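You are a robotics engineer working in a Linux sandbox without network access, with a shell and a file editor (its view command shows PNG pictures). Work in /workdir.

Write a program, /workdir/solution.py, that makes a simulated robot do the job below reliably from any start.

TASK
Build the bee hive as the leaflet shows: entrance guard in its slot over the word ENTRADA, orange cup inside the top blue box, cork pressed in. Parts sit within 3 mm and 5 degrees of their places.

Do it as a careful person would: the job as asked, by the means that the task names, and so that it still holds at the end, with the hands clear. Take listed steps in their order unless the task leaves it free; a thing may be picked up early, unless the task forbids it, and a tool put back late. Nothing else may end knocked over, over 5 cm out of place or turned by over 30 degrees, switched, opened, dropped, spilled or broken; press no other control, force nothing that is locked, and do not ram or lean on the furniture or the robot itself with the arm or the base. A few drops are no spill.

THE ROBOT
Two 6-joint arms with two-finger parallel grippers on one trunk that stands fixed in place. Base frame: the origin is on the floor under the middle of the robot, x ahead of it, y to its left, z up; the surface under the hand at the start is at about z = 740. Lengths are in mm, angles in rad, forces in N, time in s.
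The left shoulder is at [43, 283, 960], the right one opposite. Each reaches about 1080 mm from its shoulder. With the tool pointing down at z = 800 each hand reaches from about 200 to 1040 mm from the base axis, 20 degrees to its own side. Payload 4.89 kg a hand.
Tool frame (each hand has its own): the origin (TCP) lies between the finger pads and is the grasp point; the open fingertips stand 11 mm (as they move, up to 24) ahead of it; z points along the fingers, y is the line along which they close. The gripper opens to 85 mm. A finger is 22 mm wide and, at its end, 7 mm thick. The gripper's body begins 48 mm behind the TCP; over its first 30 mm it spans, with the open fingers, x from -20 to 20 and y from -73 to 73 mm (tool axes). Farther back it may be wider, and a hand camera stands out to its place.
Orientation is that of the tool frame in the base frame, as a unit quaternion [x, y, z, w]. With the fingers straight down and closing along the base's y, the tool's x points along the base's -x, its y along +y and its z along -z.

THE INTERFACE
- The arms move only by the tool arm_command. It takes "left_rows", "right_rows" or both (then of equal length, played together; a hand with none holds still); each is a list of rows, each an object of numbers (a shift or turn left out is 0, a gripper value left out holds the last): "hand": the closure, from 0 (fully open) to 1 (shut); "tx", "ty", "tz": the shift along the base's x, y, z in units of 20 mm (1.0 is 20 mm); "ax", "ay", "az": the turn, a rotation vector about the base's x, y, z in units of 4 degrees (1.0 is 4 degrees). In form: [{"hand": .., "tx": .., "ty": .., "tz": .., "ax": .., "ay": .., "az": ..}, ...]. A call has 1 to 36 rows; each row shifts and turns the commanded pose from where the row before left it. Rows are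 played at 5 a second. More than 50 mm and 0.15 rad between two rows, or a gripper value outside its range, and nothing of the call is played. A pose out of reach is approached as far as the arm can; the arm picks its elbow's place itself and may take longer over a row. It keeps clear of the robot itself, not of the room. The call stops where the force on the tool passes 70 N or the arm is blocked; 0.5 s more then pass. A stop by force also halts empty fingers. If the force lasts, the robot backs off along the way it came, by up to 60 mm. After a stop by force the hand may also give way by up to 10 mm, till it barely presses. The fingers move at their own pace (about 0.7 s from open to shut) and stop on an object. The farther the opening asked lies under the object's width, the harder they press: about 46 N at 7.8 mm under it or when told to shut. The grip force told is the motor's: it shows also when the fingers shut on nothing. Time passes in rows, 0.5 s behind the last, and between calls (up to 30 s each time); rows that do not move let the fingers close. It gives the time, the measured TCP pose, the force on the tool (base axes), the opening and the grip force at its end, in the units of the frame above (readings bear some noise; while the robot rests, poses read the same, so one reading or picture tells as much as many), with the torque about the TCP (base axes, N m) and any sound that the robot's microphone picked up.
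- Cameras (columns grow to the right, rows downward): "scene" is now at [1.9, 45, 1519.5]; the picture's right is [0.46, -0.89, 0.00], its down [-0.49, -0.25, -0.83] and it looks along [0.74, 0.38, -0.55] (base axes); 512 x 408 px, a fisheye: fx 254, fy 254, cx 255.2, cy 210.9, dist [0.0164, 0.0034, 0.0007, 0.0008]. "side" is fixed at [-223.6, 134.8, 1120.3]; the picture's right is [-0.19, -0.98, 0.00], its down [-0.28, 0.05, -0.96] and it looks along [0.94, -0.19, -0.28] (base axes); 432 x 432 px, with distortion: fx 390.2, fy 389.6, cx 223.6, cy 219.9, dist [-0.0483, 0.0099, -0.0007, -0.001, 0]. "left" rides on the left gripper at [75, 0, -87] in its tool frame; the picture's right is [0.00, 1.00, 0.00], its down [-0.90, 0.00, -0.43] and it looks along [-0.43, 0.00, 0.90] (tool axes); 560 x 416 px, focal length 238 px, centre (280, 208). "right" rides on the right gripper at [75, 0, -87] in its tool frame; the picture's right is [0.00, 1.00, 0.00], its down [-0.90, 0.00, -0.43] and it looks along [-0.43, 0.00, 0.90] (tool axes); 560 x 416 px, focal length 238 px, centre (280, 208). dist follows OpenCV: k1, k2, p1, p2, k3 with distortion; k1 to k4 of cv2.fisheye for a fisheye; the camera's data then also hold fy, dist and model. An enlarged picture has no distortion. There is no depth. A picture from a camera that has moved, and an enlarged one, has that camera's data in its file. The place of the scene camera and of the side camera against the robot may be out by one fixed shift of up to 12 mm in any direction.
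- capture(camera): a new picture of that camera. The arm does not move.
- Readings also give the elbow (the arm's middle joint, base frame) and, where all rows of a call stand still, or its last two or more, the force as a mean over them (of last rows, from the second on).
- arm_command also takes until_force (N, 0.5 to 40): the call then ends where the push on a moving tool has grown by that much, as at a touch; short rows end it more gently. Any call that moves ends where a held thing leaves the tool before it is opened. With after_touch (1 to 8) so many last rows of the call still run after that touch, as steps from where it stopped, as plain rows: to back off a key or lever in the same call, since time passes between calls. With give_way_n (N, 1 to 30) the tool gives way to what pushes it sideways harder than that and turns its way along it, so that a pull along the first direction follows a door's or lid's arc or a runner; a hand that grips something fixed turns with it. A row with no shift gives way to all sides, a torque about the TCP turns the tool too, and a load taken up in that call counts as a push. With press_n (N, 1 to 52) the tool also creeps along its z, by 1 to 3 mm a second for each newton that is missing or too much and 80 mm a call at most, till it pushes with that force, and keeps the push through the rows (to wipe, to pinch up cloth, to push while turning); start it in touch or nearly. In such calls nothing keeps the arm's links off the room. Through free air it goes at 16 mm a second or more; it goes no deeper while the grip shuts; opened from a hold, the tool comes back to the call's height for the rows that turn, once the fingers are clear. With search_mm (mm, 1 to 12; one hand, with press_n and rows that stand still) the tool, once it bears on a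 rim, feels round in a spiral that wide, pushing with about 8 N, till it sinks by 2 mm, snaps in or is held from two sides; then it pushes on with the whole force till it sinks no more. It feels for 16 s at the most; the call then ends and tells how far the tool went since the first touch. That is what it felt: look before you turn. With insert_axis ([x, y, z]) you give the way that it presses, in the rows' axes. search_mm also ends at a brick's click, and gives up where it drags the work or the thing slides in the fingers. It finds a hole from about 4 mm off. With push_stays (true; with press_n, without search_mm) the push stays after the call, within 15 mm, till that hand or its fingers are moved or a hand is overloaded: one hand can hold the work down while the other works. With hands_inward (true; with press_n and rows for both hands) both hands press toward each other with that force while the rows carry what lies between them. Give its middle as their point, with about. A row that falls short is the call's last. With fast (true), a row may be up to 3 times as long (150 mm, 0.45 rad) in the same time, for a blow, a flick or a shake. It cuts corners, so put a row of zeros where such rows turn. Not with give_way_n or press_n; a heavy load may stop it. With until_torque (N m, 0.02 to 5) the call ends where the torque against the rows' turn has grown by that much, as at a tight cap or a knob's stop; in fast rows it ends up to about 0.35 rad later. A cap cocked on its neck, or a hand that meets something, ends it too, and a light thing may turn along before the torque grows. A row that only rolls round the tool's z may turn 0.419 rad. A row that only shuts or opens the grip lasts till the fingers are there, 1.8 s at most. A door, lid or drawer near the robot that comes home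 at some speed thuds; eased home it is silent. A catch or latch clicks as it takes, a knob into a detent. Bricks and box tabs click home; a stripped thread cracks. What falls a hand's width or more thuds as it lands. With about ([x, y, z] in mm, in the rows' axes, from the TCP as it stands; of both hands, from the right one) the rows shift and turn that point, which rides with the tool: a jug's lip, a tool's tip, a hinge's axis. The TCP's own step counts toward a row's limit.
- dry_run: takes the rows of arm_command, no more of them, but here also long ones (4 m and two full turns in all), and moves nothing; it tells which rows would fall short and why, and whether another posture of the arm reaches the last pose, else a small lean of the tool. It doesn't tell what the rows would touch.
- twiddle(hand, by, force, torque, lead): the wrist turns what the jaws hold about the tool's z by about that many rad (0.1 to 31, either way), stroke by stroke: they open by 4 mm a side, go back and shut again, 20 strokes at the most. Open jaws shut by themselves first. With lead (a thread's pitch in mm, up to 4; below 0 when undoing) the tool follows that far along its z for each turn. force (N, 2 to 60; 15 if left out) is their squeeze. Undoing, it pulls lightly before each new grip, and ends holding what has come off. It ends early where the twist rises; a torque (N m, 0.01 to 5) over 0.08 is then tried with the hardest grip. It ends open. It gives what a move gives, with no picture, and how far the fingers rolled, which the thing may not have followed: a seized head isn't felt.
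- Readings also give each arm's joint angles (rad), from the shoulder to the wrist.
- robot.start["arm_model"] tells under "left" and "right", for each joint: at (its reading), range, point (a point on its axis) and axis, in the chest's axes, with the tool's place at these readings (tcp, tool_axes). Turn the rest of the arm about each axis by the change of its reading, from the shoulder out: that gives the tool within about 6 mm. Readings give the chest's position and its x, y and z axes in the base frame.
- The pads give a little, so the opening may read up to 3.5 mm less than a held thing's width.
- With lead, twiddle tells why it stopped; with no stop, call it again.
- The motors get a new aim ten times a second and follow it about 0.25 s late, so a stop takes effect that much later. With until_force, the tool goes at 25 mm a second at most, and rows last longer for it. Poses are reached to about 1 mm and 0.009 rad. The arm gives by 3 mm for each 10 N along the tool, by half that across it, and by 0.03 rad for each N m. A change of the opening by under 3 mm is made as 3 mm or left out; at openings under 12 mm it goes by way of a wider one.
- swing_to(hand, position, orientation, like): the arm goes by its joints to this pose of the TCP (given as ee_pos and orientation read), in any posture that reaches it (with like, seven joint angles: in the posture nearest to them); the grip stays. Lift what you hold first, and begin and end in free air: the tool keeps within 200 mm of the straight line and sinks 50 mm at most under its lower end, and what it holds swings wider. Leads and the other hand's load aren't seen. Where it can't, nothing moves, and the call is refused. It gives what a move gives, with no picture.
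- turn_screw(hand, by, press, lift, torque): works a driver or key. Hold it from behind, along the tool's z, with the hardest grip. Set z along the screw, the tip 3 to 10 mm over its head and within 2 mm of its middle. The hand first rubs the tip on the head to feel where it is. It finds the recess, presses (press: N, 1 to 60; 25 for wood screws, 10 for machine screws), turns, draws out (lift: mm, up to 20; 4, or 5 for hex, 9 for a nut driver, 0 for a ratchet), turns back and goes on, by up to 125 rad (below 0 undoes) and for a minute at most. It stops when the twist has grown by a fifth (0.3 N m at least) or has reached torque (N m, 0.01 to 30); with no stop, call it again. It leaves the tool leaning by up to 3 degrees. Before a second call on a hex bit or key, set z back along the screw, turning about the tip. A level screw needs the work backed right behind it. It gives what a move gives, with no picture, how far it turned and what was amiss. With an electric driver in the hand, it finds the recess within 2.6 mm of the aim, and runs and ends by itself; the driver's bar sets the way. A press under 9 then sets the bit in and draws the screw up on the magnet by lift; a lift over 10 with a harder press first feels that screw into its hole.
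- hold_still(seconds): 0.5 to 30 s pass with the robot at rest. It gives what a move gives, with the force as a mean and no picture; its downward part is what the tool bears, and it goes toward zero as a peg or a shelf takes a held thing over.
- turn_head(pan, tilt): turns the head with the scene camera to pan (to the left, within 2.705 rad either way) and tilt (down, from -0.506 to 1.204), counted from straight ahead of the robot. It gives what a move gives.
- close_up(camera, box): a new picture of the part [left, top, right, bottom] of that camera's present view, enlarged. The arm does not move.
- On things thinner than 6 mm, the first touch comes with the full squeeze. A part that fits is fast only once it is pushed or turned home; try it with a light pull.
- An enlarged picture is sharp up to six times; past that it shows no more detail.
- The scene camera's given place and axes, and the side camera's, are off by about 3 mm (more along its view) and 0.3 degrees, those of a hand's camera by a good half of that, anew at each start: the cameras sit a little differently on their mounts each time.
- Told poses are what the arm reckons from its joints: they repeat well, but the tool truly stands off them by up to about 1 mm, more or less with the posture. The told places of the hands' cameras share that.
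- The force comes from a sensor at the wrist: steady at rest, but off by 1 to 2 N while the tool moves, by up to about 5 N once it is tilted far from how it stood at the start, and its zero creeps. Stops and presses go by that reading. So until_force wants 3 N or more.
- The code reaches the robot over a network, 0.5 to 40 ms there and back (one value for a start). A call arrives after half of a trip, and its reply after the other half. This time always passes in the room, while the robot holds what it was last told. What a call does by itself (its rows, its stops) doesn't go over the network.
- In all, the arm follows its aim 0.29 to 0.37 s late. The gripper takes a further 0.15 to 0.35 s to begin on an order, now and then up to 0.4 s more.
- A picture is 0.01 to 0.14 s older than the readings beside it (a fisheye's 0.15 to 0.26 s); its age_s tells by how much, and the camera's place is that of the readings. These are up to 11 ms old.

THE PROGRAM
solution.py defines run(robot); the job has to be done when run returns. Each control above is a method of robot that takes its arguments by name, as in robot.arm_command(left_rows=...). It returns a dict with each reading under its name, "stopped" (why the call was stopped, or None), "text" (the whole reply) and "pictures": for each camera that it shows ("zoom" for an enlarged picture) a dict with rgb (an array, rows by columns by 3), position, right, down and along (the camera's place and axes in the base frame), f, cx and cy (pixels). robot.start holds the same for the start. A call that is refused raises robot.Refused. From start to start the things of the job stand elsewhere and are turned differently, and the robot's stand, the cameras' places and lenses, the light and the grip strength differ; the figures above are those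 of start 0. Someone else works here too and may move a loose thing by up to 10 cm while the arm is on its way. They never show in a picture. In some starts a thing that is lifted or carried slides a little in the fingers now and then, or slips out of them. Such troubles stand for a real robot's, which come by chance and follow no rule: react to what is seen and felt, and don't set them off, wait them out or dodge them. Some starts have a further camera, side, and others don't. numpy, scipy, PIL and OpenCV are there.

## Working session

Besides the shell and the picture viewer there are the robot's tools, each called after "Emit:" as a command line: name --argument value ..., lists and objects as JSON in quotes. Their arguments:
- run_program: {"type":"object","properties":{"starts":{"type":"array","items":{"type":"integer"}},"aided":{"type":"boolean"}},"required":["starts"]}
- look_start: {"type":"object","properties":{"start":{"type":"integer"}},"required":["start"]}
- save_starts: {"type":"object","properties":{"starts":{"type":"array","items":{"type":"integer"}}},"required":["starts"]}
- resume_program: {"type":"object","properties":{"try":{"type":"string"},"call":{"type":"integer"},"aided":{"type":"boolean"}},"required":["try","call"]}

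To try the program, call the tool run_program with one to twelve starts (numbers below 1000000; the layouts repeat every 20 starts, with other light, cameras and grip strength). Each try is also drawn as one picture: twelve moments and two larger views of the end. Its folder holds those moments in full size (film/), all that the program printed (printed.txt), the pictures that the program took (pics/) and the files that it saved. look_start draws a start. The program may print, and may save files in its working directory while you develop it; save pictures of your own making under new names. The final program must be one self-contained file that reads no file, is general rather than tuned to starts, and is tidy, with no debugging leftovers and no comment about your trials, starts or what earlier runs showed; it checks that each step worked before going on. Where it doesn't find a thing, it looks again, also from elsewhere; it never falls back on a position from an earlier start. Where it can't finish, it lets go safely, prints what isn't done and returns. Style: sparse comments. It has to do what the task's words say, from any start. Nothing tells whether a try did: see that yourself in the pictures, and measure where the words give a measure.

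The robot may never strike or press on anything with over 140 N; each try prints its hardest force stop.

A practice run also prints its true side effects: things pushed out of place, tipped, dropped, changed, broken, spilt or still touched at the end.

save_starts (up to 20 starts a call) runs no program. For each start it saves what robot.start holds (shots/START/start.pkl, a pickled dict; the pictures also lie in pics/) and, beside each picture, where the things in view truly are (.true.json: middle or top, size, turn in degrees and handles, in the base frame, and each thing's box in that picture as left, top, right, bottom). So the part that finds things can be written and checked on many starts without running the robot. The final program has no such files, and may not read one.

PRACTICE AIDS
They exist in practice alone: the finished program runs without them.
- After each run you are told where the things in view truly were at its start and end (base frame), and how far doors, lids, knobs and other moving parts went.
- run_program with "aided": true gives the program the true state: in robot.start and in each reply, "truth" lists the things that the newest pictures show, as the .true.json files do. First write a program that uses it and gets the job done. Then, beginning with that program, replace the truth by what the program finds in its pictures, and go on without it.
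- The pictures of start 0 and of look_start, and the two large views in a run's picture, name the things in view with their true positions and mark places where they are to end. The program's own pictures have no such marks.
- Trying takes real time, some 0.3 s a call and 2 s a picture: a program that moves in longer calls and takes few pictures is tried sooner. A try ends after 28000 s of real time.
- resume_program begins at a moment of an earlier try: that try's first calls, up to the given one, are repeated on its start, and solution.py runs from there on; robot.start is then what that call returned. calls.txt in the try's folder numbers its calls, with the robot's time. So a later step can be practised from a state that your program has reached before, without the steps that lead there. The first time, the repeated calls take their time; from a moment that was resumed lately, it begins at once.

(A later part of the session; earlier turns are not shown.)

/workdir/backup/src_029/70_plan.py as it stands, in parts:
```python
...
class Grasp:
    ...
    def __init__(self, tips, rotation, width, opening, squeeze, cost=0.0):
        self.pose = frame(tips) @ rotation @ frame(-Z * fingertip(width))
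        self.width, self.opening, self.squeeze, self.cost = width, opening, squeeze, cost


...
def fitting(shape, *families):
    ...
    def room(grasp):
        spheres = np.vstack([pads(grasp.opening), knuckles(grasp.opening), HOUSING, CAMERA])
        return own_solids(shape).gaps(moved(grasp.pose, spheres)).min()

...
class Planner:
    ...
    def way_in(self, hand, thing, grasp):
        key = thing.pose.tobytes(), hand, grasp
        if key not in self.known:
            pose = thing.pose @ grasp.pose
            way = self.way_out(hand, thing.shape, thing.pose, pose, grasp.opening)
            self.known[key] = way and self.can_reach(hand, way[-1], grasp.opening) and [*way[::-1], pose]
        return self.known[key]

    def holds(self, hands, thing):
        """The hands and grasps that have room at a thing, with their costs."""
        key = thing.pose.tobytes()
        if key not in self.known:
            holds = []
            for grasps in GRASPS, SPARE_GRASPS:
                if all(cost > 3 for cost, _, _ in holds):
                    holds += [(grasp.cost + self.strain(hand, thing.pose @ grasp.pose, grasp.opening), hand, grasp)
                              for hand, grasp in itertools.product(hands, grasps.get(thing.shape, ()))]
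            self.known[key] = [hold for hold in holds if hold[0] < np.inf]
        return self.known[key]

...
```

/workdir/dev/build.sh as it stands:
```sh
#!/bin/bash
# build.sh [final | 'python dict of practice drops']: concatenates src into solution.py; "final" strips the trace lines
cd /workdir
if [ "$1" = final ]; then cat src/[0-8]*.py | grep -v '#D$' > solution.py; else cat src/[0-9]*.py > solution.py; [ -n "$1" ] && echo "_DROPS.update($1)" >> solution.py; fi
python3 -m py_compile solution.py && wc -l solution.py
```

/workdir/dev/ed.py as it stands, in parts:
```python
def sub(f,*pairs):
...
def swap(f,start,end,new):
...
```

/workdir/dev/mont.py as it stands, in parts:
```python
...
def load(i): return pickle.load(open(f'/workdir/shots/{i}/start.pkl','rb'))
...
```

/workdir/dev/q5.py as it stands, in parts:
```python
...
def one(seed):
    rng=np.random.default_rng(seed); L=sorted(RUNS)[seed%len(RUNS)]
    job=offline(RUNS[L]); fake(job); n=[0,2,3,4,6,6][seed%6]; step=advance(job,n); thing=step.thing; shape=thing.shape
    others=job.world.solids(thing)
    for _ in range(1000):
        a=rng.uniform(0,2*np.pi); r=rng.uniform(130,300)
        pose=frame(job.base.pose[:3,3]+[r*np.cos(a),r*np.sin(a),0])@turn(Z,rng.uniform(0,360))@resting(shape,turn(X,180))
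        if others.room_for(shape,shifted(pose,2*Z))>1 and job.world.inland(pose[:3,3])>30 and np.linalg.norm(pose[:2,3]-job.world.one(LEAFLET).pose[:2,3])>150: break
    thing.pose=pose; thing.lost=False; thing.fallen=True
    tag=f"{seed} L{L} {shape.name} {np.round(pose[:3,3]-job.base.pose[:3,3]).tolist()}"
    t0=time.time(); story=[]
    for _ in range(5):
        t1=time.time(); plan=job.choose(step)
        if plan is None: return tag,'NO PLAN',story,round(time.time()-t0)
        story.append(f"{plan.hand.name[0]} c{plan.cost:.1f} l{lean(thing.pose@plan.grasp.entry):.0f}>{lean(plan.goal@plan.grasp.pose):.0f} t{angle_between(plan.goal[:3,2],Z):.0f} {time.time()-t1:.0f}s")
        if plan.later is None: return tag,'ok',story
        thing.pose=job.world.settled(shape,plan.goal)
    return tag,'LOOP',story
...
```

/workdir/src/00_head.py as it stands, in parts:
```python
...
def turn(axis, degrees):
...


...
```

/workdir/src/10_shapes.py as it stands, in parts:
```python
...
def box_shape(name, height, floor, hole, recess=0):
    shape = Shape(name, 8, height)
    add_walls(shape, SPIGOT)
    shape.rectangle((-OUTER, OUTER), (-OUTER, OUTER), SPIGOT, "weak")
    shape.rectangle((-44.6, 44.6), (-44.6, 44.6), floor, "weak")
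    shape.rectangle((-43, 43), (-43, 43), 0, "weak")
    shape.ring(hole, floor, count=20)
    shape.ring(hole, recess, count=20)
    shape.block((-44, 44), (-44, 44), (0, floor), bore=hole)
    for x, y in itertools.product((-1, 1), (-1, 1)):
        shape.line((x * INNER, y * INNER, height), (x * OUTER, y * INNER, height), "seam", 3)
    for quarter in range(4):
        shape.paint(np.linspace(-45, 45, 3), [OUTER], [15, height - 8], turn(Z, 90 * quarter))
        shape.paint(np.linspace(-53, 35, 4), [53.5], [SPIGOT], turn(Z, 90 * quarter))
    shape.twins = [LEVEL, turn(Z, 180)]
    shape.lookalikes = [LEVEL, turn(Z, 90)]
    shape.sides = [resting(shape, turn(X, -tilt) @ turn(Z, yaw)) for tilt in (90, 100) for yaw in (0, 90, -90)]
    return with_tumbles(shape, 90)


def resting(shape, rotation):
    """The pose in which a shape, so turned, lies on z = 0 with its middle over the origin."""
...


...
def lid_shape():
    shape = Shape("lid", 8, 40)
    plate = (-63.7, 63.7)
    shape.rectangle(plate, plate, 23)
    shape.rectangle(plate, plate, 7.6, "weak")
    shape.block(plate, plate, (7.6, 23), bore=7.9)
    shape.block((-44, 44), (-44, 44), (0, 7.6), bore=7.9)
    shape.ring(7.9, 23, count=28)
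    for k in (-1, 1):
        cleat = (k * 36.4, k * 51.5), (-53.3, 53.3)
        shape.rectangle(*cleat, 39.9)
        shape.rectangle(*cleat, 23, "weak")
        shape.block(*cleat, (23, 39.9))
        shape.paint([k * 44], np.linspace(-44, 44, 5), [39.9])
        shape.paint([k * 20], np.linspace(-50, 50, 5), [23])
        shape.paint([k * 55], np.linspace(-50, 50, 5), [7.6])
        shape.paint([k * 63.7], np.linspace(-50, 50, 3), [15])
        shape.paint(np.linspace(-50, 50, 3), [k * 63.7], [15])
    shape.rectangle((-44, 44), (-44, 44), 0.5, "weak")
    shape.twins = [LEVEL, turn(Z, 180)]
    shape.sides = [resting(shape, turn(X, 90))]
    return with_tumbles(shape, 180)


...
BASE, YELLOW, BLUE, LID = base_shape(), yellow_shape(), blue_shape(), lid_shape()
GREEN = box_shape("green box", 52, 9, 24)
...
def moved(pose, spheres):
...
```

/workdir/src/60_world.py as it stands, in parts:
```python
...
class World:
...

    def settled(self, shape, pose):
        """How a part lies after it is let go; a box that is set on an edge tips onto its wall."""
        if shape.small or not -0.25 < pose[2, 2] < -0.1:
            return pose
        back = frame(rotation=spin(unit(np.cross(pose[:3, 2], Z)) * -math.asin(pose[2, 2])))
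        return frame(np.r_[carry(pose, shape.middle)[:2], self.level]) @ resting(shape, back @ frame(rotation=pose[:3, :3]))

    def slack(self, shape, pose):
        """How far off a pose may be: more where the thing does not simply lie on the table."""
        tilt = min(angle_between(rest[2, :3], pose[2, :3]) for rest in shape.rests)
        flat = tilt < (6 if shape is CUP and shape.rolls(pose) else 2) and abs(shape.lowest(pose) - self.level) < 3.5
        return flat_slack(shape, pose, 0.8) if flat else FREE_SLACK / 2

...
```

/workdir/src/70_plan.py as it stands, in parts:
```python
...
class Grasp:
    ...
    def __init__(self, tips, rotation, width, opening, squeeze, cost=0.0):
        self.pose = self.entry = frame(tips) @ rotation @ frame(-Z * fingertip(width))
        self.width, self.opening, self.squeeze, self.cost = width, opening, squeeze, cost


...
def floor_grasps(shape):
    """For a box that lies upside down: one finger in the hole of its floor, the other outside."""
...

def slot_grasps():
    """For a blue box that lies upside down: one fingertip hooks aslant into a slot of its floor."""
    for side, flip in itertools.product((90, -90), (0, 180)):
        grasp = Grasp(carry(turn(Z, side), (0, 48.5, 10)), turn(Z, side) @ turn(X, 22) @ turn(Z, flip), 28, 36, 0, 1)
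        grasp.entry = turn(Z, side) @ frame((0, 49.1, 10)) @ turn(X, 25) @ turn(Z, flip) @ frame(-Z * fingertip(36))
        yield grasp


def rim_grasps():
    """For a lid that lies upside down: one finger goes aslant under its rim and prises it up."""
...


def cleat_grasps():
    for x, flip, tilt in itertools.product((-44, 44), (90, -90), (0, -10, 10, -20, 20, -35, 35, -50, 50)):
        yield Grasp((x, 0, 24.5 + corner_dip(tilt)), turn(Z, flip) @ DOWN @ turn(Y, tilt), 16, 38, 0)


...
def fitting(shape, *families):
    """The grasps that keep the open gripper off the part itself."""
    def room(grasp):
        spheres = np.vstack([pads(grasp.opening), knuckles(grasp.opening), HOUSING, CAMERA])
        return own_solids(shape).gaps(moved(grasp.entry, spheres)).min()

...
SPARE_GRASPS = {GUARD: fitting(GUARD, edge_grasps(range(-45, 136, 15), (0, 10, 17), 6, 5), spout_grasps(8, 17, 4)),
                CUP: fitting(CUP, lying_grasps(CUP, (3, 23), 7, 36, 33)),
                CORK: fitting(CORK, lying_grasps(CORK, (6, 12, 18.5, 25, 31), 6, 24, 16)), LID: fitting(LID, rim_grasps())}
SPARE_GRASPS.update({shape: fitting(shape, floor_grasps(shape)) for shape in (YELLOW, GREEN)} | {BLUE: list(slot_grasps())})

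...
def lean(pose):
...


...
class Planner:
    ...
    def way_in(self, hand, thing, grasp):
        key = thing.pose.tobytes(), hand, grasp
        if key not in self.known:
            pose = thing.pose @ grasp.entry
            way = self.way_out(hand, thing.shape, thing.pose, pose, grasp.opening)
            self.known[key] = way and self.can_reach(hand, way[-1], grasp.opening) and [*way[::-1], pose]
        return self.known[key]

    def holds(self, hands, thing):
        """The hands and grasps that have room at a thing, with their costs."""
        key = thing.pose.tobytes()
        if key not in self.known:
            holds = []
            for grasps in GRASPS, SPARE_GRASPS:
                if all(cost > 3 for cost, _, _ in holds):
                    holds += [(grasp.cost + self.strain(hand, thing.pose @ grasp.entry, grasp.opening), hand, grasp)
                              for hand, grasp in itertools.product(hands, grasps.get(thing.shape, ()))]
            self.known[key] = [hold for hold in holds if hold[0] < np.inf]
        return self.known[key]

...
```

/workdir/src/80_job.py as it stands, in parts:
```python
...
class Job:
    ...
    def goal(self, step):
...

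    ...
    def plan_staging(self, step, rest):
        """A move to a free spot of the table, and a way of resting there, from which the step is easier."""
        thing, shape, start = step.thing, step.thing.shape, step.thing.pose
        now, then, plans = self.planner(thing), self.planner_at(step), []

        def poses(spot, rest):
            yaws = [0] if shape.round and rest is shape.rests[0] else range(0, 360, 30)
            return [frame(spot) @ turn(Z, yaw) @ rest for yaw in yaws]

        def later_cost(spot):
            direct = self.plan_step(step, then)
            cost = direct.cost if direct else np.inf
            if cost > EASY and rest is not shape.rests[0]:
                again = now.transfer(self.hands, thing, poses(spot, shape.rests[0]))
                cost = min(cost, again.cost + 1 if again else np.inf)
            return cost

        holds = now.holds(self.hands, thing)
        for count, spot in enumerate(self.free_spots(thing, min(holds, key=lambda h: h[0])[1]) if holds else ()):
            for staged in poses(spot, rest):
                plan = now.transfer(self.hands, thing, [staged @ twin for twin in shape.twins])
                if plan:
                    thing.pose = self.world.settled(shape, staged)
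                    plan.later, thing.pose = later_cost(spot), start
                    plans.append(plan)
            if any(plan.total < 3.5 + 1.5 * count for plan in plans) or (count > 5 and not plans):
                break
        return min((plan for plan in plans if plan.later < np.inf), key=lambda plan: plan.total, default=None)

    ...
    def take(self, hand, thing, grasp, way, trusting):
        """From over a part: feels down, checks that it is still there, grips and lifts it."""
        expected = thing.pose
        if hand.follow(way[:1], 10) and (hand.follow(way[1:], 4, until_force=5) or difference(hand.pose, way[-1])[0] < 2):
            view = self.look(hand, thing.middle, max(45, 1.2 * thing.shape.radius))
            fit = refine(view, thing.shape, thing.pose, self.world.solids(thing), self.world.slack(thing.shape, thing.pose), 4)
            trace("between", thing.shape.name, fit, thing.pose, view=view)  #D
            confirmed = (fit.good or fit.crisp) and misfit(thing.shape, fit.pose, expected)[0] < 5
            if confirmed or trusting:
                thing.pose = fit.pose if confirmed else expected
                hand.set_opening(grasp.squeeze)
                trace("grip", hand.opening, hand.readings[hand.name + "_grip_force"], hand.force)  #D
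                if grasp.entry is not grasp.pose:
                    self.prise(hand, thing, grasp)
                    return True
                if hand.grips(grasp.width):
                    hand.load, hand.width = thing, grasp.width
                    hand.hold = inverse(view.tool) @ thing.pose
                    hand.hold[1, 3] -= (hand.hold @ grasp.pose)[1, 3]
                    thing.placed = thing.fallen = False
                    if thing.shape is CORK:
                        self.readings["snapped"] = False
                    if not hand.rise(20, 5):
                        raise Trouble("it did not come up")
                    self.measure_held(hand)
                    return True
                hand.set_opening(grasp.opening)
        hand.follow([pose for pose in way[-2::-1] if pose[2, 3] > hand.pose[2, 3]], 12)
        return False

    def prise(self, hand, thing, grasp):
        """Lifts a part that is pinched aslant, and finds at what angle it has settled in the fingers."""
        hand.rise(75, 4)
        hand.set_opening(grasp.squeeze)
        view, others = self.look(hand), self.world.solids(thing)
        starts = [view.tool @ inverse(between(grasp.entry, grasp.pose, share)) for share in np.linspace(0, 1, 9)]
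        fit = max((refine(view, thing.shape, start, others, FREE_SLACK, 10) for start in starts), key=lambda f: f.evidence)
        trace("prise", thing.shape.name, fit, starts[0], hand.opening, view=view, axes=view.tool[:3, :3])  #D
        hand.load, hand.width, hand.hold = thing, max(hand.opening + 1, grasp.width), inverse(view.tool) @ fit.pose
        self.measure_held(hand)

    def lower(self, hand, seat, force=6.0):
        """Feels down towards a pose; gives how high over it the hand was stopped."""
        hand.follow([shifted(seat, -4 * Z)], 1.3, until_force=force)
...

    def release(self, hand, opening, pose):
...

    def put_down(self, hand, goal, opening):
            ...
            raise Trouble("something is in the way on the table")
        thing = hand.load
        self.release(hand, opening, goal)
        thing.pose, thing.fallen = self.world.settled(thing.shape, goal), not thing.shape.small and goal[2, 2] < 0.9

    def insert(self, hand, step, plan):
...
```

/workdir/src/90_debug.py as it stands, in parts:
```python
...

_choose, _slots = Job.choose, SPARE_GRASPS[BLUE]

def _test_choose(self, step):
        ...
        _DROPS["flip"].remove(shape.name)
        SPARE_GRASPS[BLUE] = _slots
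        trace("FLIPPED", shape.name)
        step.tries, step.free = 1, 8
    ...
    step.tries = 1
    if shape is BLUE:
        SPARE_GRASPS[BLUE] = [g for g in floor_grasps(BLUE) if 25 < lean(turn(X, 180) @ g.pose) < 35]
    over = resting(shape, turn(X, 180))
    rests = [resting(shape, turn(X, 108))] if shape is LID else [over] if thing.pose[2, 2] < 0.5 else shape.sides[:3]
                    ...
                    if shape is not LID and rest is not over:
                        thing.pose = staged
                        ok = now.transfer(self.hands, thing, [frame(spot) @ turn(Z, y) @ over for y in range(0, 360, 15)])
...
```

```bash
cd /workdir && for s in 1003 1004 1006; do echo == $s; awk '/plan green/{f=1} f' runs/032_start$s/trace.txt | grep -E "plan (green|lid)|FLIP|TROUBLE|prise|STOP|held lid" | cut -c1-210 | head -32; done
```

```text
== 1003
c81 49s plan green box [right cost 9.5 later 0 drop 0.0 place lean 54 cam 105 at [674.0, -382.0, 802.0]] from [935.0, -100.0, 740.0] lean 36
c100 50s plan green box [right cost 4.6 later 0 drop 0.0 place lean 40 cam 135 at [681.0, -407.0, 792.0]] from [674.0, -382.0, 802.0] lean 50
c115 51s TROUBLE green box it has left the fingers
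c121 74s FLIPPED green box
c121 79s plan green box [right cost 4.7 later 3.6112618484974197 drop 0.0 place lean 50 cam 60 at [668.0, -429.0, 802.0]] from [714.0, -468.0, 791.0] lean 41
c139 84s plan green box [right cost 3.5 later 0.3257266468993192 drop 0.0 place lean 36 cam 120 at [681.0, -407.0, 740.0]] from [668.0, -429.0, 802.0] lean 54
c160 84s plan green box [right cost 0.3 later None drop 0.0 place lean 0 cam -90 at [837.0, 59.0, 809.0]] from [681.0, -407.0, 740.0] lean 0
c264 96s plan lid [right cost 6.8 later 0 drop 0.0 place lean 58 cam 135 at [727.0, -243.0, 808.0]] from [894.0, -363.0, 739.0] lean 50
c274 96s #97 held lid [[894.2, -361.4, 759.2] yaw 165.9 tilt 0.2 e0.82 c0.91 s0.92 m32] d[0.2, -0.8, -0.1] w[-0.2, -0.0, -0.4]
c279 97s #98 held lid [[726.5, -243.3, 879.9] yaw -135.1 tilt 108.1 e0.80 c0.99 s0.91 m29] d[0.1, -0.1, -0.0] w[-0.1, 0.2, -0.0]
c283 97s plan lid [right cost 1.5 later 0 drop 0.0 place lean 18 cam -135 at [727.0, -243.0, 808.0]] from [727.0, -243.0, 808.0] lean 18
c287 117s FLIPPED lid
c287 136s plan lid [right cost 6.6 later 3.519810008244861 drop 0.0 place lean 0 cam -120 at [723.0, -157.0, 804.0]] from [768.0, -291.0, 781.0] lean 91
c291 148s plan lid None from [769.0, -290.0, 778.0]
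c291 148s TROUBLE lid no way to take it
c294 168s plan lid [right cost 5.8 later 3.519810008244861 drop 0.0 place lean 0 cam -120 at [723.0, -157.0, 804.0]] from [767.0, -291.0, 782.0] lean 90
c298 179s plan lid None from [769.0, -290.0, 778.0]
c298 179s TROUBLE lid no way to take it
c301 200s plan lid [right cost 5.9 later 3.519810008244861 drop 0.0 place lean 0 cam -120 at [723.0, -157.0, 804.0]] from [767.0, -291.0, 781.0] lean 90
c305 200s plan lid None from [769.0, -290.0, 778.0]
c305 200s TROUBLE lid no way to take it
c308 221s plan lid [right cost 5.6 later 3.519810008244861 drop 0.0 place lean 0 cam -120 at [723.0, -157.0, 804.0]] from [768.0, -291.0, 781.0] lean 90
c312 221s plan lid None from [769.0, -290.0, 778.0]
c312 221s TROUBLE lid no way to take it
c315 254s plan lid [right cost 6.3 later 3.519810008244861 drop 0.0 place lean 0 cam -120 at [723.0, -157.0, 804.0]] from [767.0, -291.0, 781.0] lean 91
c319 254s plan lid None from [769.0, -290.0, 778.0]
c319 254s TROUBLE lid no way to take it
c322 273s plan lid [right cost 6.0 later 3.519810008244861 drop 0.0 place lean 0 cam -120 at [723.0, -157.0, 804.0]] from [767.0, -291.0, 781.0] lean 90
c326 290s plan lid None from [769.0, -290.0, 778.0]
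c326 290s TROUBLE lid no way to take it
c329 309s plan lid [right cost 5.6 later 3.519810008244861 drop 0.0 place lean 0 cam -120 at [723.0, -157.0, 804.0]] from [768.0, -292.0, 782.0] lean 90
c340 320s #114 prise lid [[776.8, -281.7, 821.6] yaw 129.6 tilt 148.0 e0.73 c0.81 s0.84 m13] d[1.6, -21.2, 16.7] w[29.8, 2.0, -0.8] 15.20
== 1004
c102 60s plan green box [right cost 6.4 later 0 drop 0.0 place lean 54 cam 120 at [692.0, -479.0, 802.0]] from [912.0, -282.0, 740.0] lean 36
c121 61s plan green box [right cost 4.5 later 0 drop 0.0 place lean 40 cam -180 at [705.0, -501.0, 792.0]] from [692.0, -479.0, 802.0] lean 50
c141 63s FLIPPED green box
c141 72s plan green box [right cost 4.7 later 3.5269408839005125 drop 0.0 place lean 50 cam -150 at [682.0, -514.0, 802.0]] from [705.0, -501.0, 792.0] lean 40
c159 85s plan green box [right cost 3.5 later 0.09387181091346208 drop 0.0 place lean 36 cam 150 at [705.0, -501.0, 740.0]] from [682.0, -514.0, 802.0] lean 54
c179 86s plan green box [right cost 0.1 later None drop 0.0 place lean 0 cam -180 at [837.0, -140.0, 809.0]] from [705.0, -501.0, 740.0] lean 0
c332 105s plan lid [right cost 6.1 later 0 drop 0.0 place lean 58 cam -165 at [783.0, -436.0, 808.0]] from [948.0, -478.0, 740.0] lean 50
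c342 105s #118 held lid [[947.4, -481.5, 760.1] yaw 154.0 tilt 0.6 e0.90 c0.84 s0.81 m43] d[-0.3, -0.2, 0.7] w[0.6, 0.2, 0.2]
c347 106s #119 held lid [[783.1, -437.2, 879.1] yaw -74.1 tilt 108.3 e0.70 c0.00 s0.79 m-99] d[-0.0, -0.4, 0.0] w[-0.8, -0.4, -0.3]
c351 106s plan lid [right cost 5.7 later 0 drop 0.0 place lean 58 cam -165 at [783.0, -436.0, 808.0]] from [783.0, -436.0, 808.0] lean 58
c357 148s FLIPPED lid
c357 168s plan lid [right cost 6.9 later 3.4018120886393444 drop 0.0 place lean 0 cam 120 at [657.0, -361.0, 804.0]] from [726.0, -458.0, 780.0] lean 91
c360 204s plan lid [right cost 18.4 later 3.4408234649822447 drop 0.0 place lean 0 cam -120 at [657.0, -341.0, 804.0]] from [727.0, -460.0, 778.0] lean 89
c365 238s plan lid [right cost 6.2 later 3.4018120886393444 drop 0.0 place lean 0 cam 120 at [657.0, -361.0, 804.0]] from [726.0, -456.0, 778.0] lean 89
c370 248s plan lid None from [728.0, -460.0, 776.0]
c370 248s TROUBLE lid no way to take it
c372 281s plan lid [right cost 5.7 later 3.4018120886393444 drop 0.0 place lean 0 cam 120 at [657.0, -361.0, 804.0]] from [727.0, -458.0, 781.0] lean 90
c375 316s plan lid [right cost 18.2 later 3.4408234649822447 drop 0.0 place lean 0 cam -120 at [657.0, -341.0, 804.0]] from [728.0, -460.0, 778.0] lean 88
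c380 345s plan lid [right cost 6.1 later 3.4018120886393444 drop 0.0 place lean 0 cam 120 at [657.0, -361.0, 804.0]] from [725.0, -455.0, 778.0] lean 89
c385 378s plan lid [right cost 18.5 later 3.4408234649822447 drop 0.0 place lean 0 cam -120 at [657.0, -341.0, 804.0]] from [727.0, -460.0, 778.0] lean 89
c390 389s plan lid None from [726.0, -456.0, 777.0]
c390 389s TROUBLE lid no way to take it
c393 414s plan lid [right cost 5.4 later 3.4018120886393444 drop 0.0 place lean 0 cam 120 at [657.0, -361.0, 804.0]] from [727.0, -458.0, 781.0] lean 90
c396 445s plan lid [right cost 18.2 later 3.4408234649822447 drop 0.0 place lean 0 cam -120 at [657.0, -341.0, 804.0]] from [728.0, -460.0, 778.0] lean 88
c406 457s STOP right stopped in row 9 (right hand): the held thing left the tool; the commanded pose is now the measured one [-1.6, 2.1, 0.6] [750.1, -514.6, 807.5] 1058.20
c408 457s #136 prise lid [[718.0, -443.7, 795.1] yaw -155.5 tilt 164.0 e0.86 c0.78 s0.88 m20] d[2.1, -5.0, 14.5] w[14.6, 1.7, -0.7] 17.20
c409 457s #137 held lid [[717.7, -443.3, 795.1] yaw -155.4 tilt 164.3 e0.86 c0.76 s0.88 m22] d[0.1, 0.4, 0.5] w[-0.3, 0.2, 0.0]
c414 458s #139 held lid [[669.6, -321.3, 875.2] yaw -105.2 tilt 85.1 e0.47 c0.91 s0.63 m-99] d[-28.0, -0.1, -0.8] w[1.0, -36.1, -1.9]
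c414 458s TROUBLE lid it cannot be made out in the fingers
c473 780s plan lid [right cost 3.5 later 0.041772895609674475 drop 0.0 place lean 20 cam 180 at [765.0, -381.0, 740.0]] from [937.0, -144.0, 992.0] lean 61
c560 1079s TROUBLE lid it is nowhere to be seen
c633 1392s plan lid None from [950.0, -248.0, 903.0]
== 1006
c83 51s plan green box [right cost 5.3 later 0 drop 0.0 place lean 54 cam -120 at [631.0, -275.0, 802.0]] from [805.0, -254.0, 740.0] lean 36
c102 52s plan green box [right cost 4.8 later 0 drop 0.0 place lean 40 cam 120 at [614.0, -253.0, 792.0]] from [631.0, -275.0, 802.0] lean 50
c114 53s STOP right stopped in row 5 (right hand): the held thing left the tool; the commanded pose is now the measured one [-1.3, 0.7, -0.3] [597.2, -257.7, 997.8] 241.10
c114 53s TROUBLE green box stopped on the way
c118 70s FLIPPED green box
c118 81s plan green box [right cost 3.4 later 3.4994780475021807 drop 0.0 place lean 50 cam -180 at [588.0, -253.0, 802.0]] from [605.0, -272.0, 812.0] lean 19
c136 83s plan green box [right cost 3.5 later None drop 0.0 place lean 36 cam 180 at [737.0, -90.0, 809.0]] from [588.0, -253.0, 802.0] lean 54
c144 88s plan green box [right cost 3.5 later 0.09095109439449604 drop 0.0 place lean 36 cam 150 at [704.0, -253.0, 740.0]] from [588.0, -253.0, 801.0] lean 54
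c162 89s plan green box [right cost 0.1 later None drop 0.0 place lean 0 cam 180 at [736.0, -90.0, 809.0]] from [704.0, -253.0, 740.0] lean 0
c265 103s plan lid [right cost 5.3 later 0 drop 0.0 place lean 58 cam 120 at [684.0, -449.0, 808.0]] from [833.0, -427.0, 740.0] lean 50
c275 104s #92 held lid [[831.9, -427.9, 759.5] yaw 8.4 tilt 0.1 e0.88 c0.84 s0.79 m40] d[-0.2, -0.5, 0.2] w[-0.1, 0.1, 0.1]
c280 105s #93 held lid [[683.9, -450.1, 879.7] yaw 29.6 tilt 108.5 e0.78 c0.00 s0.81 m-99] d[0.0, 0.2, 0.1] w[0.5, -0.3, -0.1]
c284 105s plan lid [right cost 5.6 later 0 drop 0.0 place lean 58 cam 120 at [684.0, -449.0, 808.0]] from [684.0, -449.0, 808.0] lean 58
c287 120s FLIPPED lid
c287 140s plan lid [right cost 5.7 later 3.4365389108761 drop 0.0 place lean 0 cam 120 at [567.0, -323.0, 804.0]] from [653.0, -384.0, 781.0] lean 90
c290 185s plan lid [right cost 13.9 later 3.4592350052781105 drop 0.0 place lean 0 cam -120 at [687.0, -303.0, 804.0]] from [655.0, -387.0, 778.0] lean 88
c295 199s plan lid None from [657.0, -390.0, 773.0]
c295 199s TROUBLE lid no way to take it
c297 221s plan lid [right cost 5.8 later 3.4364958188555756 drop 0.0 place lean 0 cam 120 at [627.0, -323.0, 804.0]] from [657.0, -393.0, 782.0] lean 90
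c300 252s plan lid [right cost 17.7 later 3.48953594914395 drop 0.0 place lean 0 cam -150 at [784.0, -266.0, 804.0]] from [659.0, -396.0, 778.0] lean 89
c305 287s plan lid [right cost 5.9 later 3.4364958188555756 drop 0.0 place lean 0 cam 120 at [627.0, -323.0, 804.0]] from [657.0, -392.0, 778.0] lean 89
c315 303s STOP right stopped in row 8 (right hand): the held thing left the tool; the commanded pose is now the measured one [-0.1, -1.3, -1.0] [633.0, -335.5, 806.8] 804.10
c317 303s #102 prise lid [[659.8, -406.2, 795.8] yaw 21.3 tilt 164.1 e0.96 c0.82 s0.87 m27] d[4.1, 4.9, 10.8] w[-14.6, 2.5, 1.0] 17.50
c318 304s #103 held lid [[660.0, -406.8, 795.6] yaw 21.2 tilt 164.3 e0.91 c0.83 s0.87 m25] d[0.1, -0.2, 0.7] w[0.2, 0.1, -0.0]
c323 304s #104 held lid [[638.0, -343.7, 876.3] yaw -75.7 tilt 84.2 e0.56 c0.62 s0.64 m3] d[-27.8, 0.0, -1.6] w[-1.4, -35.5, 2.3]
c323 304s TROUBLE lid it cannot be made out in the fingers
c328 305s plan lid [right cost 0.1 later None drop 0.0 place lean 0 cam -180 at [735.0, -89.0, 925.0]] from [600.0, -340.0, 740.0] lean 0
c341 306s #109 held lid [[600.1, -341.6, 759.5] yaw 120.2 tilt 0.3 e0.91 c0.93 s0.87 m48] d[-0.2, -0.4, -0.4] w[-0.6, -0.6, 0.0]
c346 309s #110 held lid [[734.3, -89.5, 937.0] yaw 90.0 tilt 0.5 e0.86 c0.92 s0.87 m41] d[-0.1, 0.1, 0.2] w[0.2, 0.1, -0.1]
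```

View /workdir/runs/032_start1006/film.png

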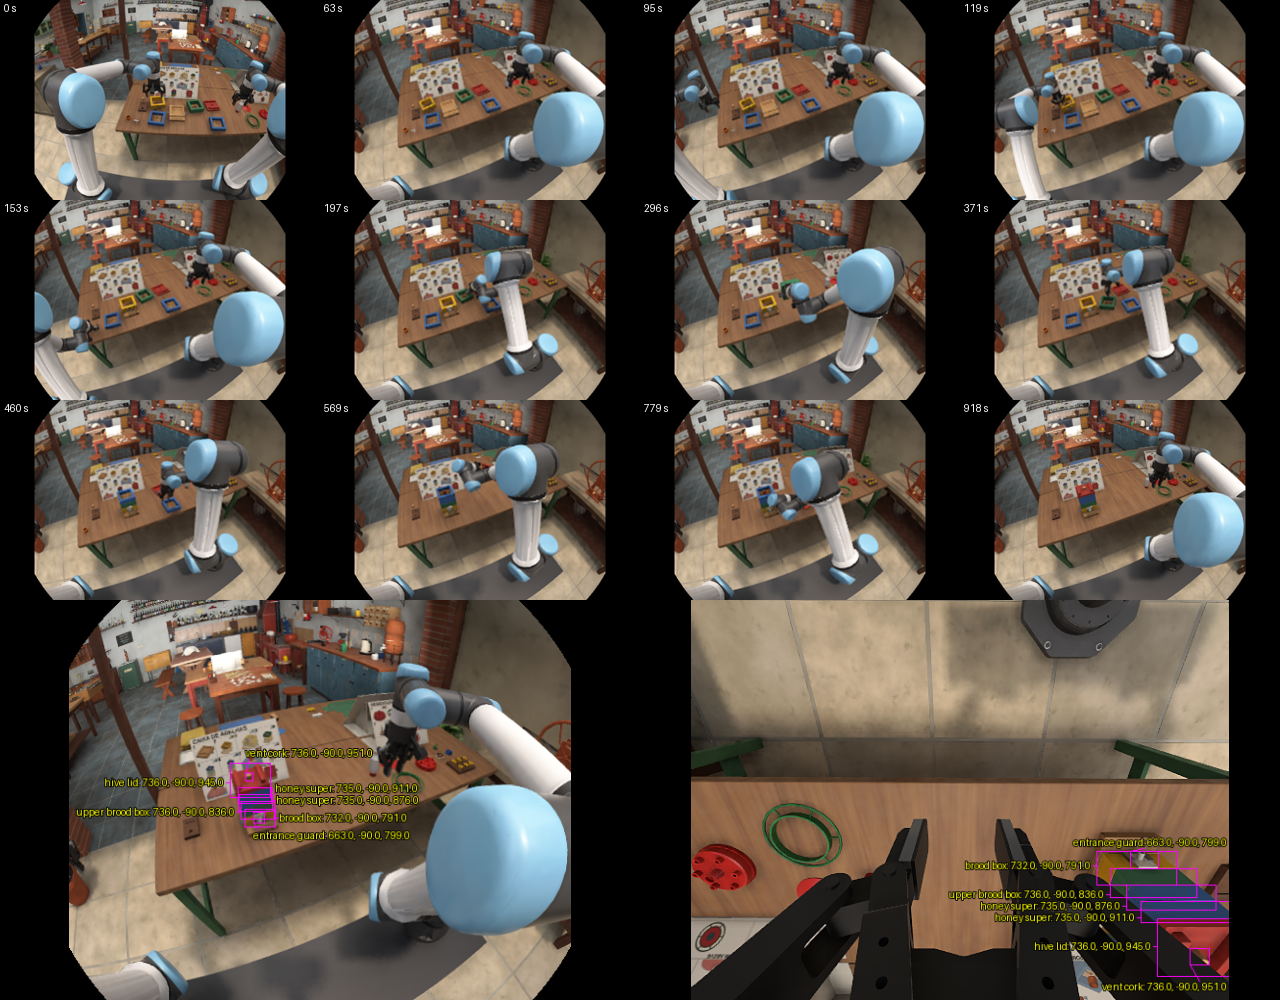

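```bash
cd /workdir && awk '/prise lid/{f=1} f' runs/032_start1003/trace.txt | cut -c1-220 | head -40; grep -B12 "prise lid" runs/032_start1003/trace.txt | cut -c1-220; cat dev/chips.py | head -30
```

```text
c340 320s #114 prise lid [[776.8, -281.7, 821.6] yaw 129.6 tilt 148.0 e0.73 c0.81 s0.84 m13] d[1.6, -21.2, 16.7] w[29.8, 2.0, -0.8] 15.20
c341 321s #115 held lid [[776.6, -281.9, 821.7] yaw 129.5 tilt 148.0 e0.71 c0.83 s0.84 m12] d[0.0, -0.0, -0.3] w[0.0, -0.2, -0.0]
c346 321s #116 held lid [[722.3, -156.3, 874.5] yaw -119.9 tilt 89.9 e0.71 c0.70 s0.84 m12] d[-0.1, -0.3, 0.4] w[0.3, 0.0, -0.0]
c348 321s lower [-0.96, 0.01, -1.16] [-0.3, 0.8, -0.5] [-0.09, -0.03, 0.02]
c350 325s plan lid [right cost 3.4 later 0.34676545778627255 drop 0.0 place lean 50 cam 180 at [741.0, -167.0, 740.0]] from [723.0, -157.0, 804.0] lean 40
c354 325s #117 spot cork [[655.6, 91.7, 739.4] yaw -0.0 tilt 0.0 e0.94 c0.76 s1.00 m14] d[-2.4, 0.9, -0.1] w[0.0, 0.0, -0.0]
c354 344s #118 spot lid [[720.4, -157.2, 802.0] yaw -7.4 tilt 90.4 e0.88 c1.00 s0.84 m23] d[-2.9, -0.5, -1.8] w[-77.9, 45.3, 0.3]
c354 344s #119 spot cork [[655.6, 91.7, 739.4] yaw -0.0 tilt 0.0 e0.94 c0.76 s1.00 m14] d[-2.4, 0.9, -0.1] w[0.0, 0.0, -0.0]
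c354 344s plan lid None from [720.0, -157.0, 802.0]
c354 344s TROUBLE lid no way to take it
c355 344s peak MB 250
c319 254s plan lid None from [769.0, -290.0, 778.0]
c319 254s TROUBLE lid no way to take it
c322 254s #109 spot lid [[767.3, -291.5, 781.1] yaw 128.0 tilt 179.2 e0.88 c0.99 s1.00 m21] d[-2.2, -1.4, 3.2] w[0.3, 1.0, 0.4]
c322 273s plan lid [right cost 6.0 later 3.519810008244861 drop 0.0 place lean 0 cam -120 at [723.0, -157.0, 804.0]] from [767.0, -291.0, 781.0] lean 90
c326 290s #110 spot lid [[768.8, -290.1, 777.6] yaw 127.6 tilt 177.6 e0.76 c0.84 s0.88 m15] d[1.8, 0.7, -3.7] w[-2.0, -0.8, -0.4]
c326 290s plan lid None from [769.0, -290.0, 778.0]
c326 290s TROUBLE lid no way to take it
c329 290s #111 spot lid [[767.8, -291.7, 781.4] yaw 128.1 tilt 179.7 e0.87 c0.98 s1.00 m20] d[-1.7, -1.5, 3.3] w[0.4, 1.4, 0.5]
c329 309s plan lid [right cost 5.6 later 3.519810008244861 drop 0.0 place lean 0 cam -120 at [723.0, -157.0, 804.0]] from [768.0, -292.0, 782.0] lean 90
c333 320s #112 spot lid [[767.7, -290.6, 777.9] yaw 127.6 tilt 177.0 e0.78 c0.83 s0.88 m16] d[-0.2, 0.1, -3.7] w[-3.0, 0.1, -0.6]
c336 320s #113 between lid [[768.6, -290.0, 778.5] yaw 127.6 tilt 178.7 e0.83 c0.89 s0.95 m22] d[0.8, 1.1, 0.8] w[1.6, 0.1, 0.1]
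c337 320s grip 32.00 37.60 [-1.5, -0.8, -0.2]
c340 320s #114 prise lid [[776.8, -281.7, 821.6] yaw 129.6 tilt 148.0 e0.73 c0.81 s0.84 m13] d[1.6, -21.2, 16.7] w[29.8, 2.0, -0.8] 15.20
# chips.py RUN n1 n2 ... : enlarged overlays of trace pictures
exec(open('/workdir/dev/common.py').read())
args=sys.argv[1:]; ims=[]
for a in args:
    if '_' in a: V=load_views(glob.glob('/workdir/runs/'+a+'*')[0]); continue
    k=int(a); w,name,v,p=V[k-1]; s=next(s for s in TS.values() if s.name==name) if name!='base' else BASE
    ims.append(chip(v,s,p,300,f'{k} {w}',rad=1.7*s.radius if s.radius<40 else None))
cv2.imwrite('/workdir/view/a.png',grid(ims,min(5,len(ims))))
```

```bash
cd /workdir && python dev/chips.py 032_start1003 109 110 113 114 116 118 032_start1004 136 139 032_start1006 102 104
```

```text
(no output)
```

View /workdir/view/a.png

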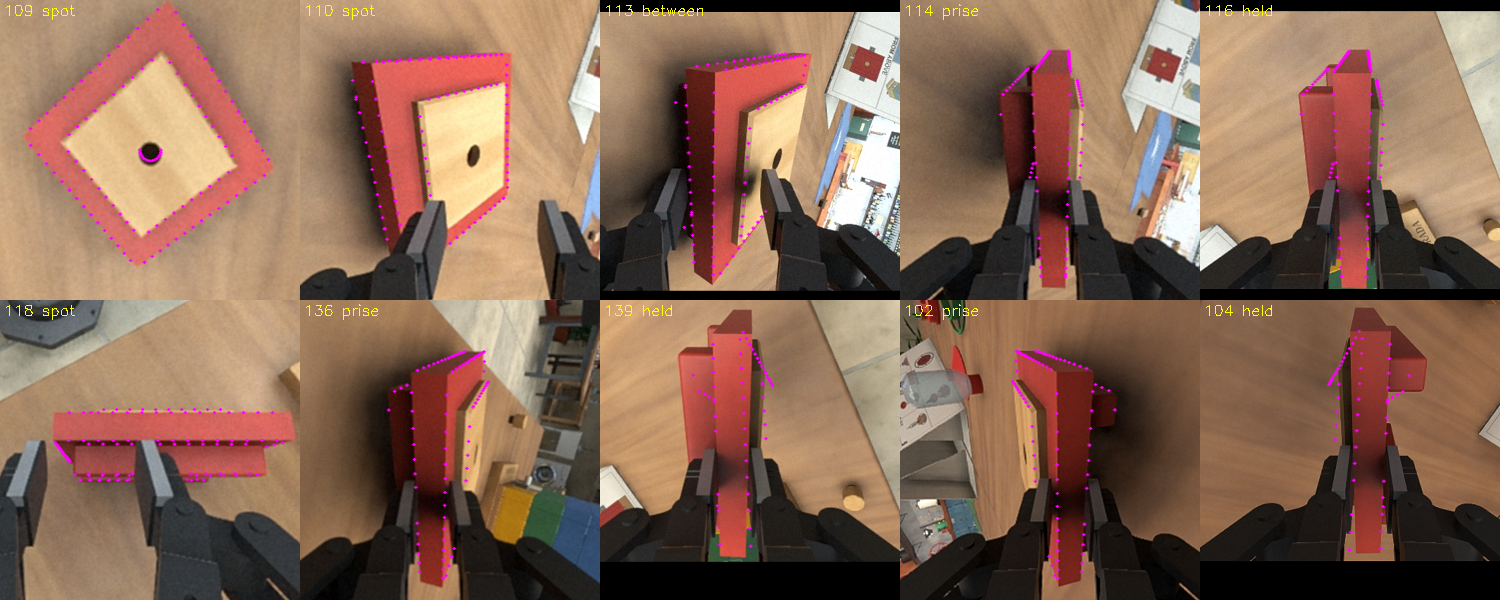

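```bash
cd /workdir && cp -r src backup/src_032 && cat > /tmp/e.py <<'E'
exec(open('/workdir/dev/ed.py').read())
sub('80_job.py',"""        thing = hand.load
        self.release(hand, opening, goal)
        thing.pose, thing.fallen = self.world.settled(thing.shape, goal), not thing.shape.small and goal[2, 2] < 0.9
""","""        hand.load.fallen = not hand.load.shape.small and goal[2, 2] < 0.9
        self.release(hand, opening, goal)
""","thing.pose = self.world.settled(shape, staged)","thing.pose = staged",
"""                if grasp.entry is not grasp.pose:
                    self.prise(hand, thing, grasp)
                    return True
""","")
swap('80_job.py',"    def prise(","    def lower(","")
swap('60_world.py',"    def settled(","    def slack(","")
swap('70_plan.py',"def slot_grasps(","def cleat_grasps(","")
sub('70_plan.py',"self.pose = self.entry = frame","self.pose = frame",
"moved(grasp.entry, spheres)","moved(grasp.pose, spheres)","pose = thing.pose @ grasp.entry","pose = thing.pose @ grasp.pose",
"thing.pose @ grasp.entry, grasp.opening","thing.pose @ grasp.pose, grasp.opening",
""", 6, 24, 16)), LID: fitting(LID, rim_grasps())}
SPARE_GRASPS.update({shape: fitting(shape, floor_grasps(shape)) for shape in (YELLOW, GREEN)} | {BLUE: list(slot_grasps())})""",
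""", 6, 24, 16)),
                YELLOW: fitting(YELLOW, floor_grasps(YELLOW)), GREEN: fitting(GREEN, floor_grasps(GREEN))}""")
sub('10_shapes.py',"""    shape.sides = [resting(shape, turn(X, 90))]
""","","turn(X, -tilt) @ turn(Z, yaw)) for tilt in (90, 100) for yaw in (0, 90, -90)]","turn(X, -90) @ turn(Z, yaw)) for yaw in (0, 90, -90)]")
s=open('/workdir/src/90_debug.py').read()
s=s.replace("_choose, _slots = Job.choose, SPARE_GRASPS[BLUE]","_choose = Job.choose").replace("        SPARE_GRASPS[BLUE] = _slots\n","").replace("    SPARE_GRASPS[BLUE] = _slots\n","")
s=s.replace("""    if shape is BLUE:
        SPARE_GRASPS[BLUE] = [g for g in floor_grasps(BLUE) if 25 < lean(turn(X, 180) @ g.pose) < 35]
""","")
open('/workdir/src/90_debug.py','w').write(s)
E
python /tmp/e.py && sed -i 's/job.world.settled(shape,plan.goal)/plan.goal/; s/grasp.entry/grasp.pose/' dev/q5.py && grep -n "entry" src/*.py; dev/build.sh; diff -r backup/src_029 src | grep -v "^Only" | head -230
```

```text
2444 solution.py
diff -r backup/src_029/10_shapes.py src/10_shapes.py
17c17
<         self.rests, self.tumbles = [LEVEL], []
---
>         self.rests, self.sides, self.tumbles = [LEVEL], [], []
124c124
< def box_shape(name, height, floor, hole):
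---
> def box_shape(name, height, floor, hole, recess=0):
130a131
>     shape.ring(hole, recess, count=20)
138a140
>     shape.sides = [resting(shape, turn(X, -90) @ turn(Z, yaw)) for yaw in (0, 90, -90)]
175,177c177,180
<     shape = box_shape("blue box", 42, 12, 19)
<     for k in (-1, 1):
<         shape.rectangle((k * 28, k * 36), (-28, 28), 12)
---
>     shape = box_shape("blue box", 42, 12, 19, 5)
>     shape.block((-20, 20), (-20, 20), (0, 4))
>     for k, z in itertools.product((-1, 1), (0, 12)):
>         shape.rectangle((k * 28, k * 36), (-28, 28), z)
diff -r backup/src_029/20_vision.py src/20_vision.py
103c103
<         return points, pixels, normals, tags[keep], float(keep.mean())
---
>         return points, pixels, normals, tags[keep], keep.sum() / max(len(keep), 1)
352c352,353
<         fits = [fit for fit in fits if not shape.small or others.room_for(shape, fit.pose) < 6]
---
>         fits = [fit for fit in fits if (others.room_for(shape, fit.pose) < 6 if shape.small
>                                         else shape.lowest(fit.pose) > level - 4 - 4 * rise)]
diff -r backup/src_029/70_plan.py src/70_plan.py
23a24,35
> def floor_grasps(shape):
>     """For a box that lies upside down: one finger in the hole of its floor, the other outside."""
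>     floor = next(solid for solid in shape.solids if solid.bore)
>     for quarter, flip, tilt in itertools.product(range(4), (0, 180), (-40, -30, -20, 20, 30, 40)):
>         slope, side = math.radians(tilt), turn(Z, 90 * quarter)
>         across = 11 / math.cos(slope) + floor.half[2] * abs(math.tan(slope))
>         inside = math.sqrt(max(floor.bore ** 2 - across ** 2, 0))
>         rotation = side @ turn(Y, tilt) @ turn(Z, flip)
>         tips = carry(side, (0, (OUTER + inside) / 2, floor.half[2])) + 15 * rotation[:3, 2]
>         yield Grasp(tips, rotation, OUTER - inside - 2, OUTER - inside + 12, 0, 1)
> 
> 
91c103,104
<                 CORK: fitting(CORK, lying_grasps(CORK, (6, 12, 18.5, 25, 31), 6, 24, 16))}
---
>                 CORK: fitting(CORK, lying_grasps(CORK, (6, 12, 18.5, 25, 31), 6, 24, 16)),
>                 YELLOW: fitting(YELLOW, floor_grasps(YELLOW)), GREEN: fitting(GREEN, floor_grasps(GREEN))}
diff -r backup/src_029/80_job.py src/80_job.py
191,192c191,194
<         self.visit(self.planner().vantages([hand], parent, self.world.placed(parent), turns, (0.6, 0.9)))
<         self.measure_fixed(hand, self.look(hand, parent.middle, 115), parent, 8)
---
>         vantages = self.planner(hand.load).vantages([hand], parent, self.world.placed(parent, hand.load), turns, (0.6, 0.9))
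>         if vantages:
>             self.visit(vantages)
>             self.measure_fixed(hand, self.look(hand, parent.middle, 115), parent, 8)
377c379
<         for rest in shape.rests:
---
>         for rest in shape.rests + shape.sides:
388c390
<         thing = step.thing
---
>         thing, measured_by = step.thing, None
401c403
<             if plan.later is None and step.parent.seen_by is not hand and (thing.shape.small or not on_hive):
---
>             if plan.later is None and measured_by is not hand and (thing.shape.small or not on_hive):
402a405
>                 measured_by = hand
408a412,413
>                 if plan.later is None and measured_by is not hand:
>                     self.measure_parent(step, plan)
447c452
<         if hand.follow(way[:1], 10) and hand.follow(way[1:], 4, until_force=5):
---
>         if hand.follow(way[:1], 10) and (hand.follow(way[1:], 4, until_force=5) or difference(hand.pose, way[-1])[0] < 2):
491a497
>         hand.load.fallen = not hand.load.shape.small and goal[2, 2] < 0.9
diff -r backup/src_029/90_debug.py src/90_debug.py
143a144,183
> 
> 
> _choose = Job.choose
> 
> 
> def _test_choose(self, step):
>     thing, shape = step.thing, step.thing.shape
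>     if shape.name not in _DROPS.get("flip", []):
>         return _choose(self, step)
>     if thing.pose[2, 2] < -0.8:
>         _DROPS["flip"].remove(shape.name)
>         trace("FLIPPED", shape.name)
>         step.tries, step.free = 1, 8
>         return _choose(self, step)
>     step.tries = 1
>     over = resting(shape, turn(X, 180))
>     rests = [resting(shape, turn(X, 108))] if shape is LID else [over] if thing.pose[2, 2] < 0.5 else shape.sides[:3]
>     now, start = self.planner(thing), thing.pose
>     rng = np.random.default_rng(int(self.robot.start["pictures"]["left"]["rgb"].sum()))
>     spots = self.free_spots(thing, min(now.holds(self.hands, thing), key=lambda h: h[0])[1])
>     for spot in spots:
>         for yaw in rng.permutation(24) * 15:
>             for rest in rests:
>                 staged = frame(spot) @ turn(Z, yaw) @ rest
>                 plan = now.transfer(self.hands, thing, [staged @ t for t in shape.twins])
>                 if plan and plan.cost < 12:
>                     ok = True
>                     if shape is not LID and rest is not over:
>                         thing.pose = staged
>                         ok = now.transfer(self.hands, thing, [frame(spot) @ turn(Z, y) @ over for y in range(0, 360, 15)])
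>                         ok, thing.pose = ok and ok.cost < 12, start
>                     if ok:
>                         plan.later = 0
>                         return plan
>     trace("CANNOT FLIP", shape.name)
>     _DROPS["flip"].remove(shape.name)
>     return _choose(self, step)
> 
> 
> Job.choose = _test_choose
```

```bash
cd /workdir && dev/build.sh final && awk 'length>120{print FILENAME": "FNR": "length}' solution.py | wc -l; awk 'length>120{print FNR": "$0}' solution.py; python -m pyflakes solution.py 2>&1 | head; cat dev/q4.py | head -20
```

```text
2240 solution.py
20
346:     shape.tumbles = shape.rests + [resting(shape, turn(X, tilt) @ turn(Y, 90 * k)) for tilt in (-55, -25, 5) for k in range(4)]
500:         colours, glare = (sample(image, self.project(points))[self.in_frame(points)] for image in (self.colours, self.glare))
796:     fits = [fit for fit in fits if fit and fit.good and is_borne(shape, fit.pose, others, level, 4 + 2 * rise + 6 * fallen)]
840:             inside, outside = (carry(turn(Z, yaw), rim + k * (0.7 * step + 2) * inward) + spots[:, None] for k in (1, -1))
841:             score = sum(((sample(white, v.project(inside)) - sample(white, v.project(outside))) * v.in_frame(outside)).mean(1)
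1038:         self.things = [Thing(shape) for shape in (YELLOW, GREEN, BLUE, BLUE, LID, BASE, LEAFLET, BLOCK, CUP, CORK, GUARD)]
1081:                     thing.pose = self.on_table(thing.shape, shifted(thing.pose, self.head_error * [1, 1, thing.shape is not LEAFLET]))
1102:         points = np.dstack([*np.meshgrid(base[0] + offsets, base[1] + offsets), np.full((len(offsets),) * 2, self.level)])
1207:         yield Grasp(18 * Z + carry(turn(Y, roll), (0, -2 - clearance - dip, -0.6 * dip)), rotation, 11, opening, 6, cost)
1291:                 + (angles[0] / 1.2) ** 2 + (angles[5] / 3) ** 2 / 2 + max(0, 1 - (hand.arm.roll_limit - abs(angles[5])) / 0.5))
1425:         for (rise, up), yaw, distance in itertools.product(self.exits(hand, pose, own)[:3], range(0, 360, 15), (100, 190)):
1482:         points = np.vstack([np.linspace(a, b, 1 + round(np.linalg.norm(b - a) / 5))[1:] for a, b in zip(middles, middles[1:])])
1506:                 spots = itertools.product((20, 65, 110), (0, -70, 70, -130, 130), (reach * 0.75, reach * 1.1, reach * 1.5))
1528: NUDGES = ((0, 0), (0, 0.9), (1.1, 0), (-1.1, 0), (0, -1.1), (0, 1.9), (1.6, 1.6), (-1.6, 1.6), (-1.6, -1.6), (1.6, -1.6))
1659:             self.world.posts = [(shape, pose) for shape, pose in self.world.posts if difference(pose, thing.pose)[0] > 50]
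1669:                 if len(tried) > 2 or not wide.in_frame(middle) or any(np.linalg.norm(middle - spot) < 20 for spot in tried):
1710:         vantages = self.planner(hand.load).vantages([hand], parent, self.world.placed(parent, hand.load), turns, (0.6, 0.9))
1965:         if hand.follow(way[:1], 10) and (hand.follow(way[1:], 4, until_force=5) or difference(hand.pose, way[-1])[0] < 2):
1967:             fit = refine(view, thing.shape, thing.pose, self.world.solids(thing), self.world.slack(thing.shape, thing.pose), 4)
2063:         way = [shifted(tipped, goal[:3, :3] @ (0, y, z)) for y, z in ((-2, step.over - 2), (-2, 31), (0.8, 29.5), (0.8, drop))]
python3.13: No module named pyflakes
# nominal dry run of the whole plan for every layout
exec(open('/workdir/dev/q2.py').read().split("def one(")[0])
def move(job,step,story):
    thing=step.thing
    for _ in range(4):
        plan=job.choose(step)
        if plan is None: story.append(thing.shape.name[:4]+':NONE'); return
        if plan.later is None and step is not job.current: return
        hand,g=plan.hand,plan.grasp
        job.reach(hand,plan.start,g.opening)
        put(job,hand,shifted(thing.pose@g.pose,20*Z),g.width); hand.load,hand.width,hand.hold=thing,g.width,inverse(g.pose)
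        if plan.later is None:
            G=shifted(plan.goal@g.pose,max(step.over+16,step.parent.shape.height-step.place[2,3]+12)*Z); t1=time.time(); legs=job.planner(thing).delivery(hand,G); t1=time.time()-t1
            peak=max(thing.shape.lowest(p@hand.hold) for leg in legs[:-1] for p in leg)-740; job.bring(hand,G)
            story.append(thing.shape.name[:4]+':'+hand.name[0]+(str((legs[-1][0]-G)[:2,3].round().astype(int).tolist()).replace(' ','') if legs[-1] else '-')+f'^{peak:.0f}/{t1:.0f}s')
            put(job,hand,shifted(plan.goal,plan.drop*Z)@g.pose,g.opening); job.release(hand,g.opening,plan.goal); thing.placed=True; thing.pose=job.ideal(step); return
        job.travel(hand,shifted(plan.goal,(LOOSE_HEIGHT+10)*Z)@g.pose); story.append(thing.shape.name[:4]+':stage')
        put(job,hand,plan.goal@g.pose,g.opening); job.release(hand,g.opening,plan.goal)
        if step is not job.current: return
def one(L):
```

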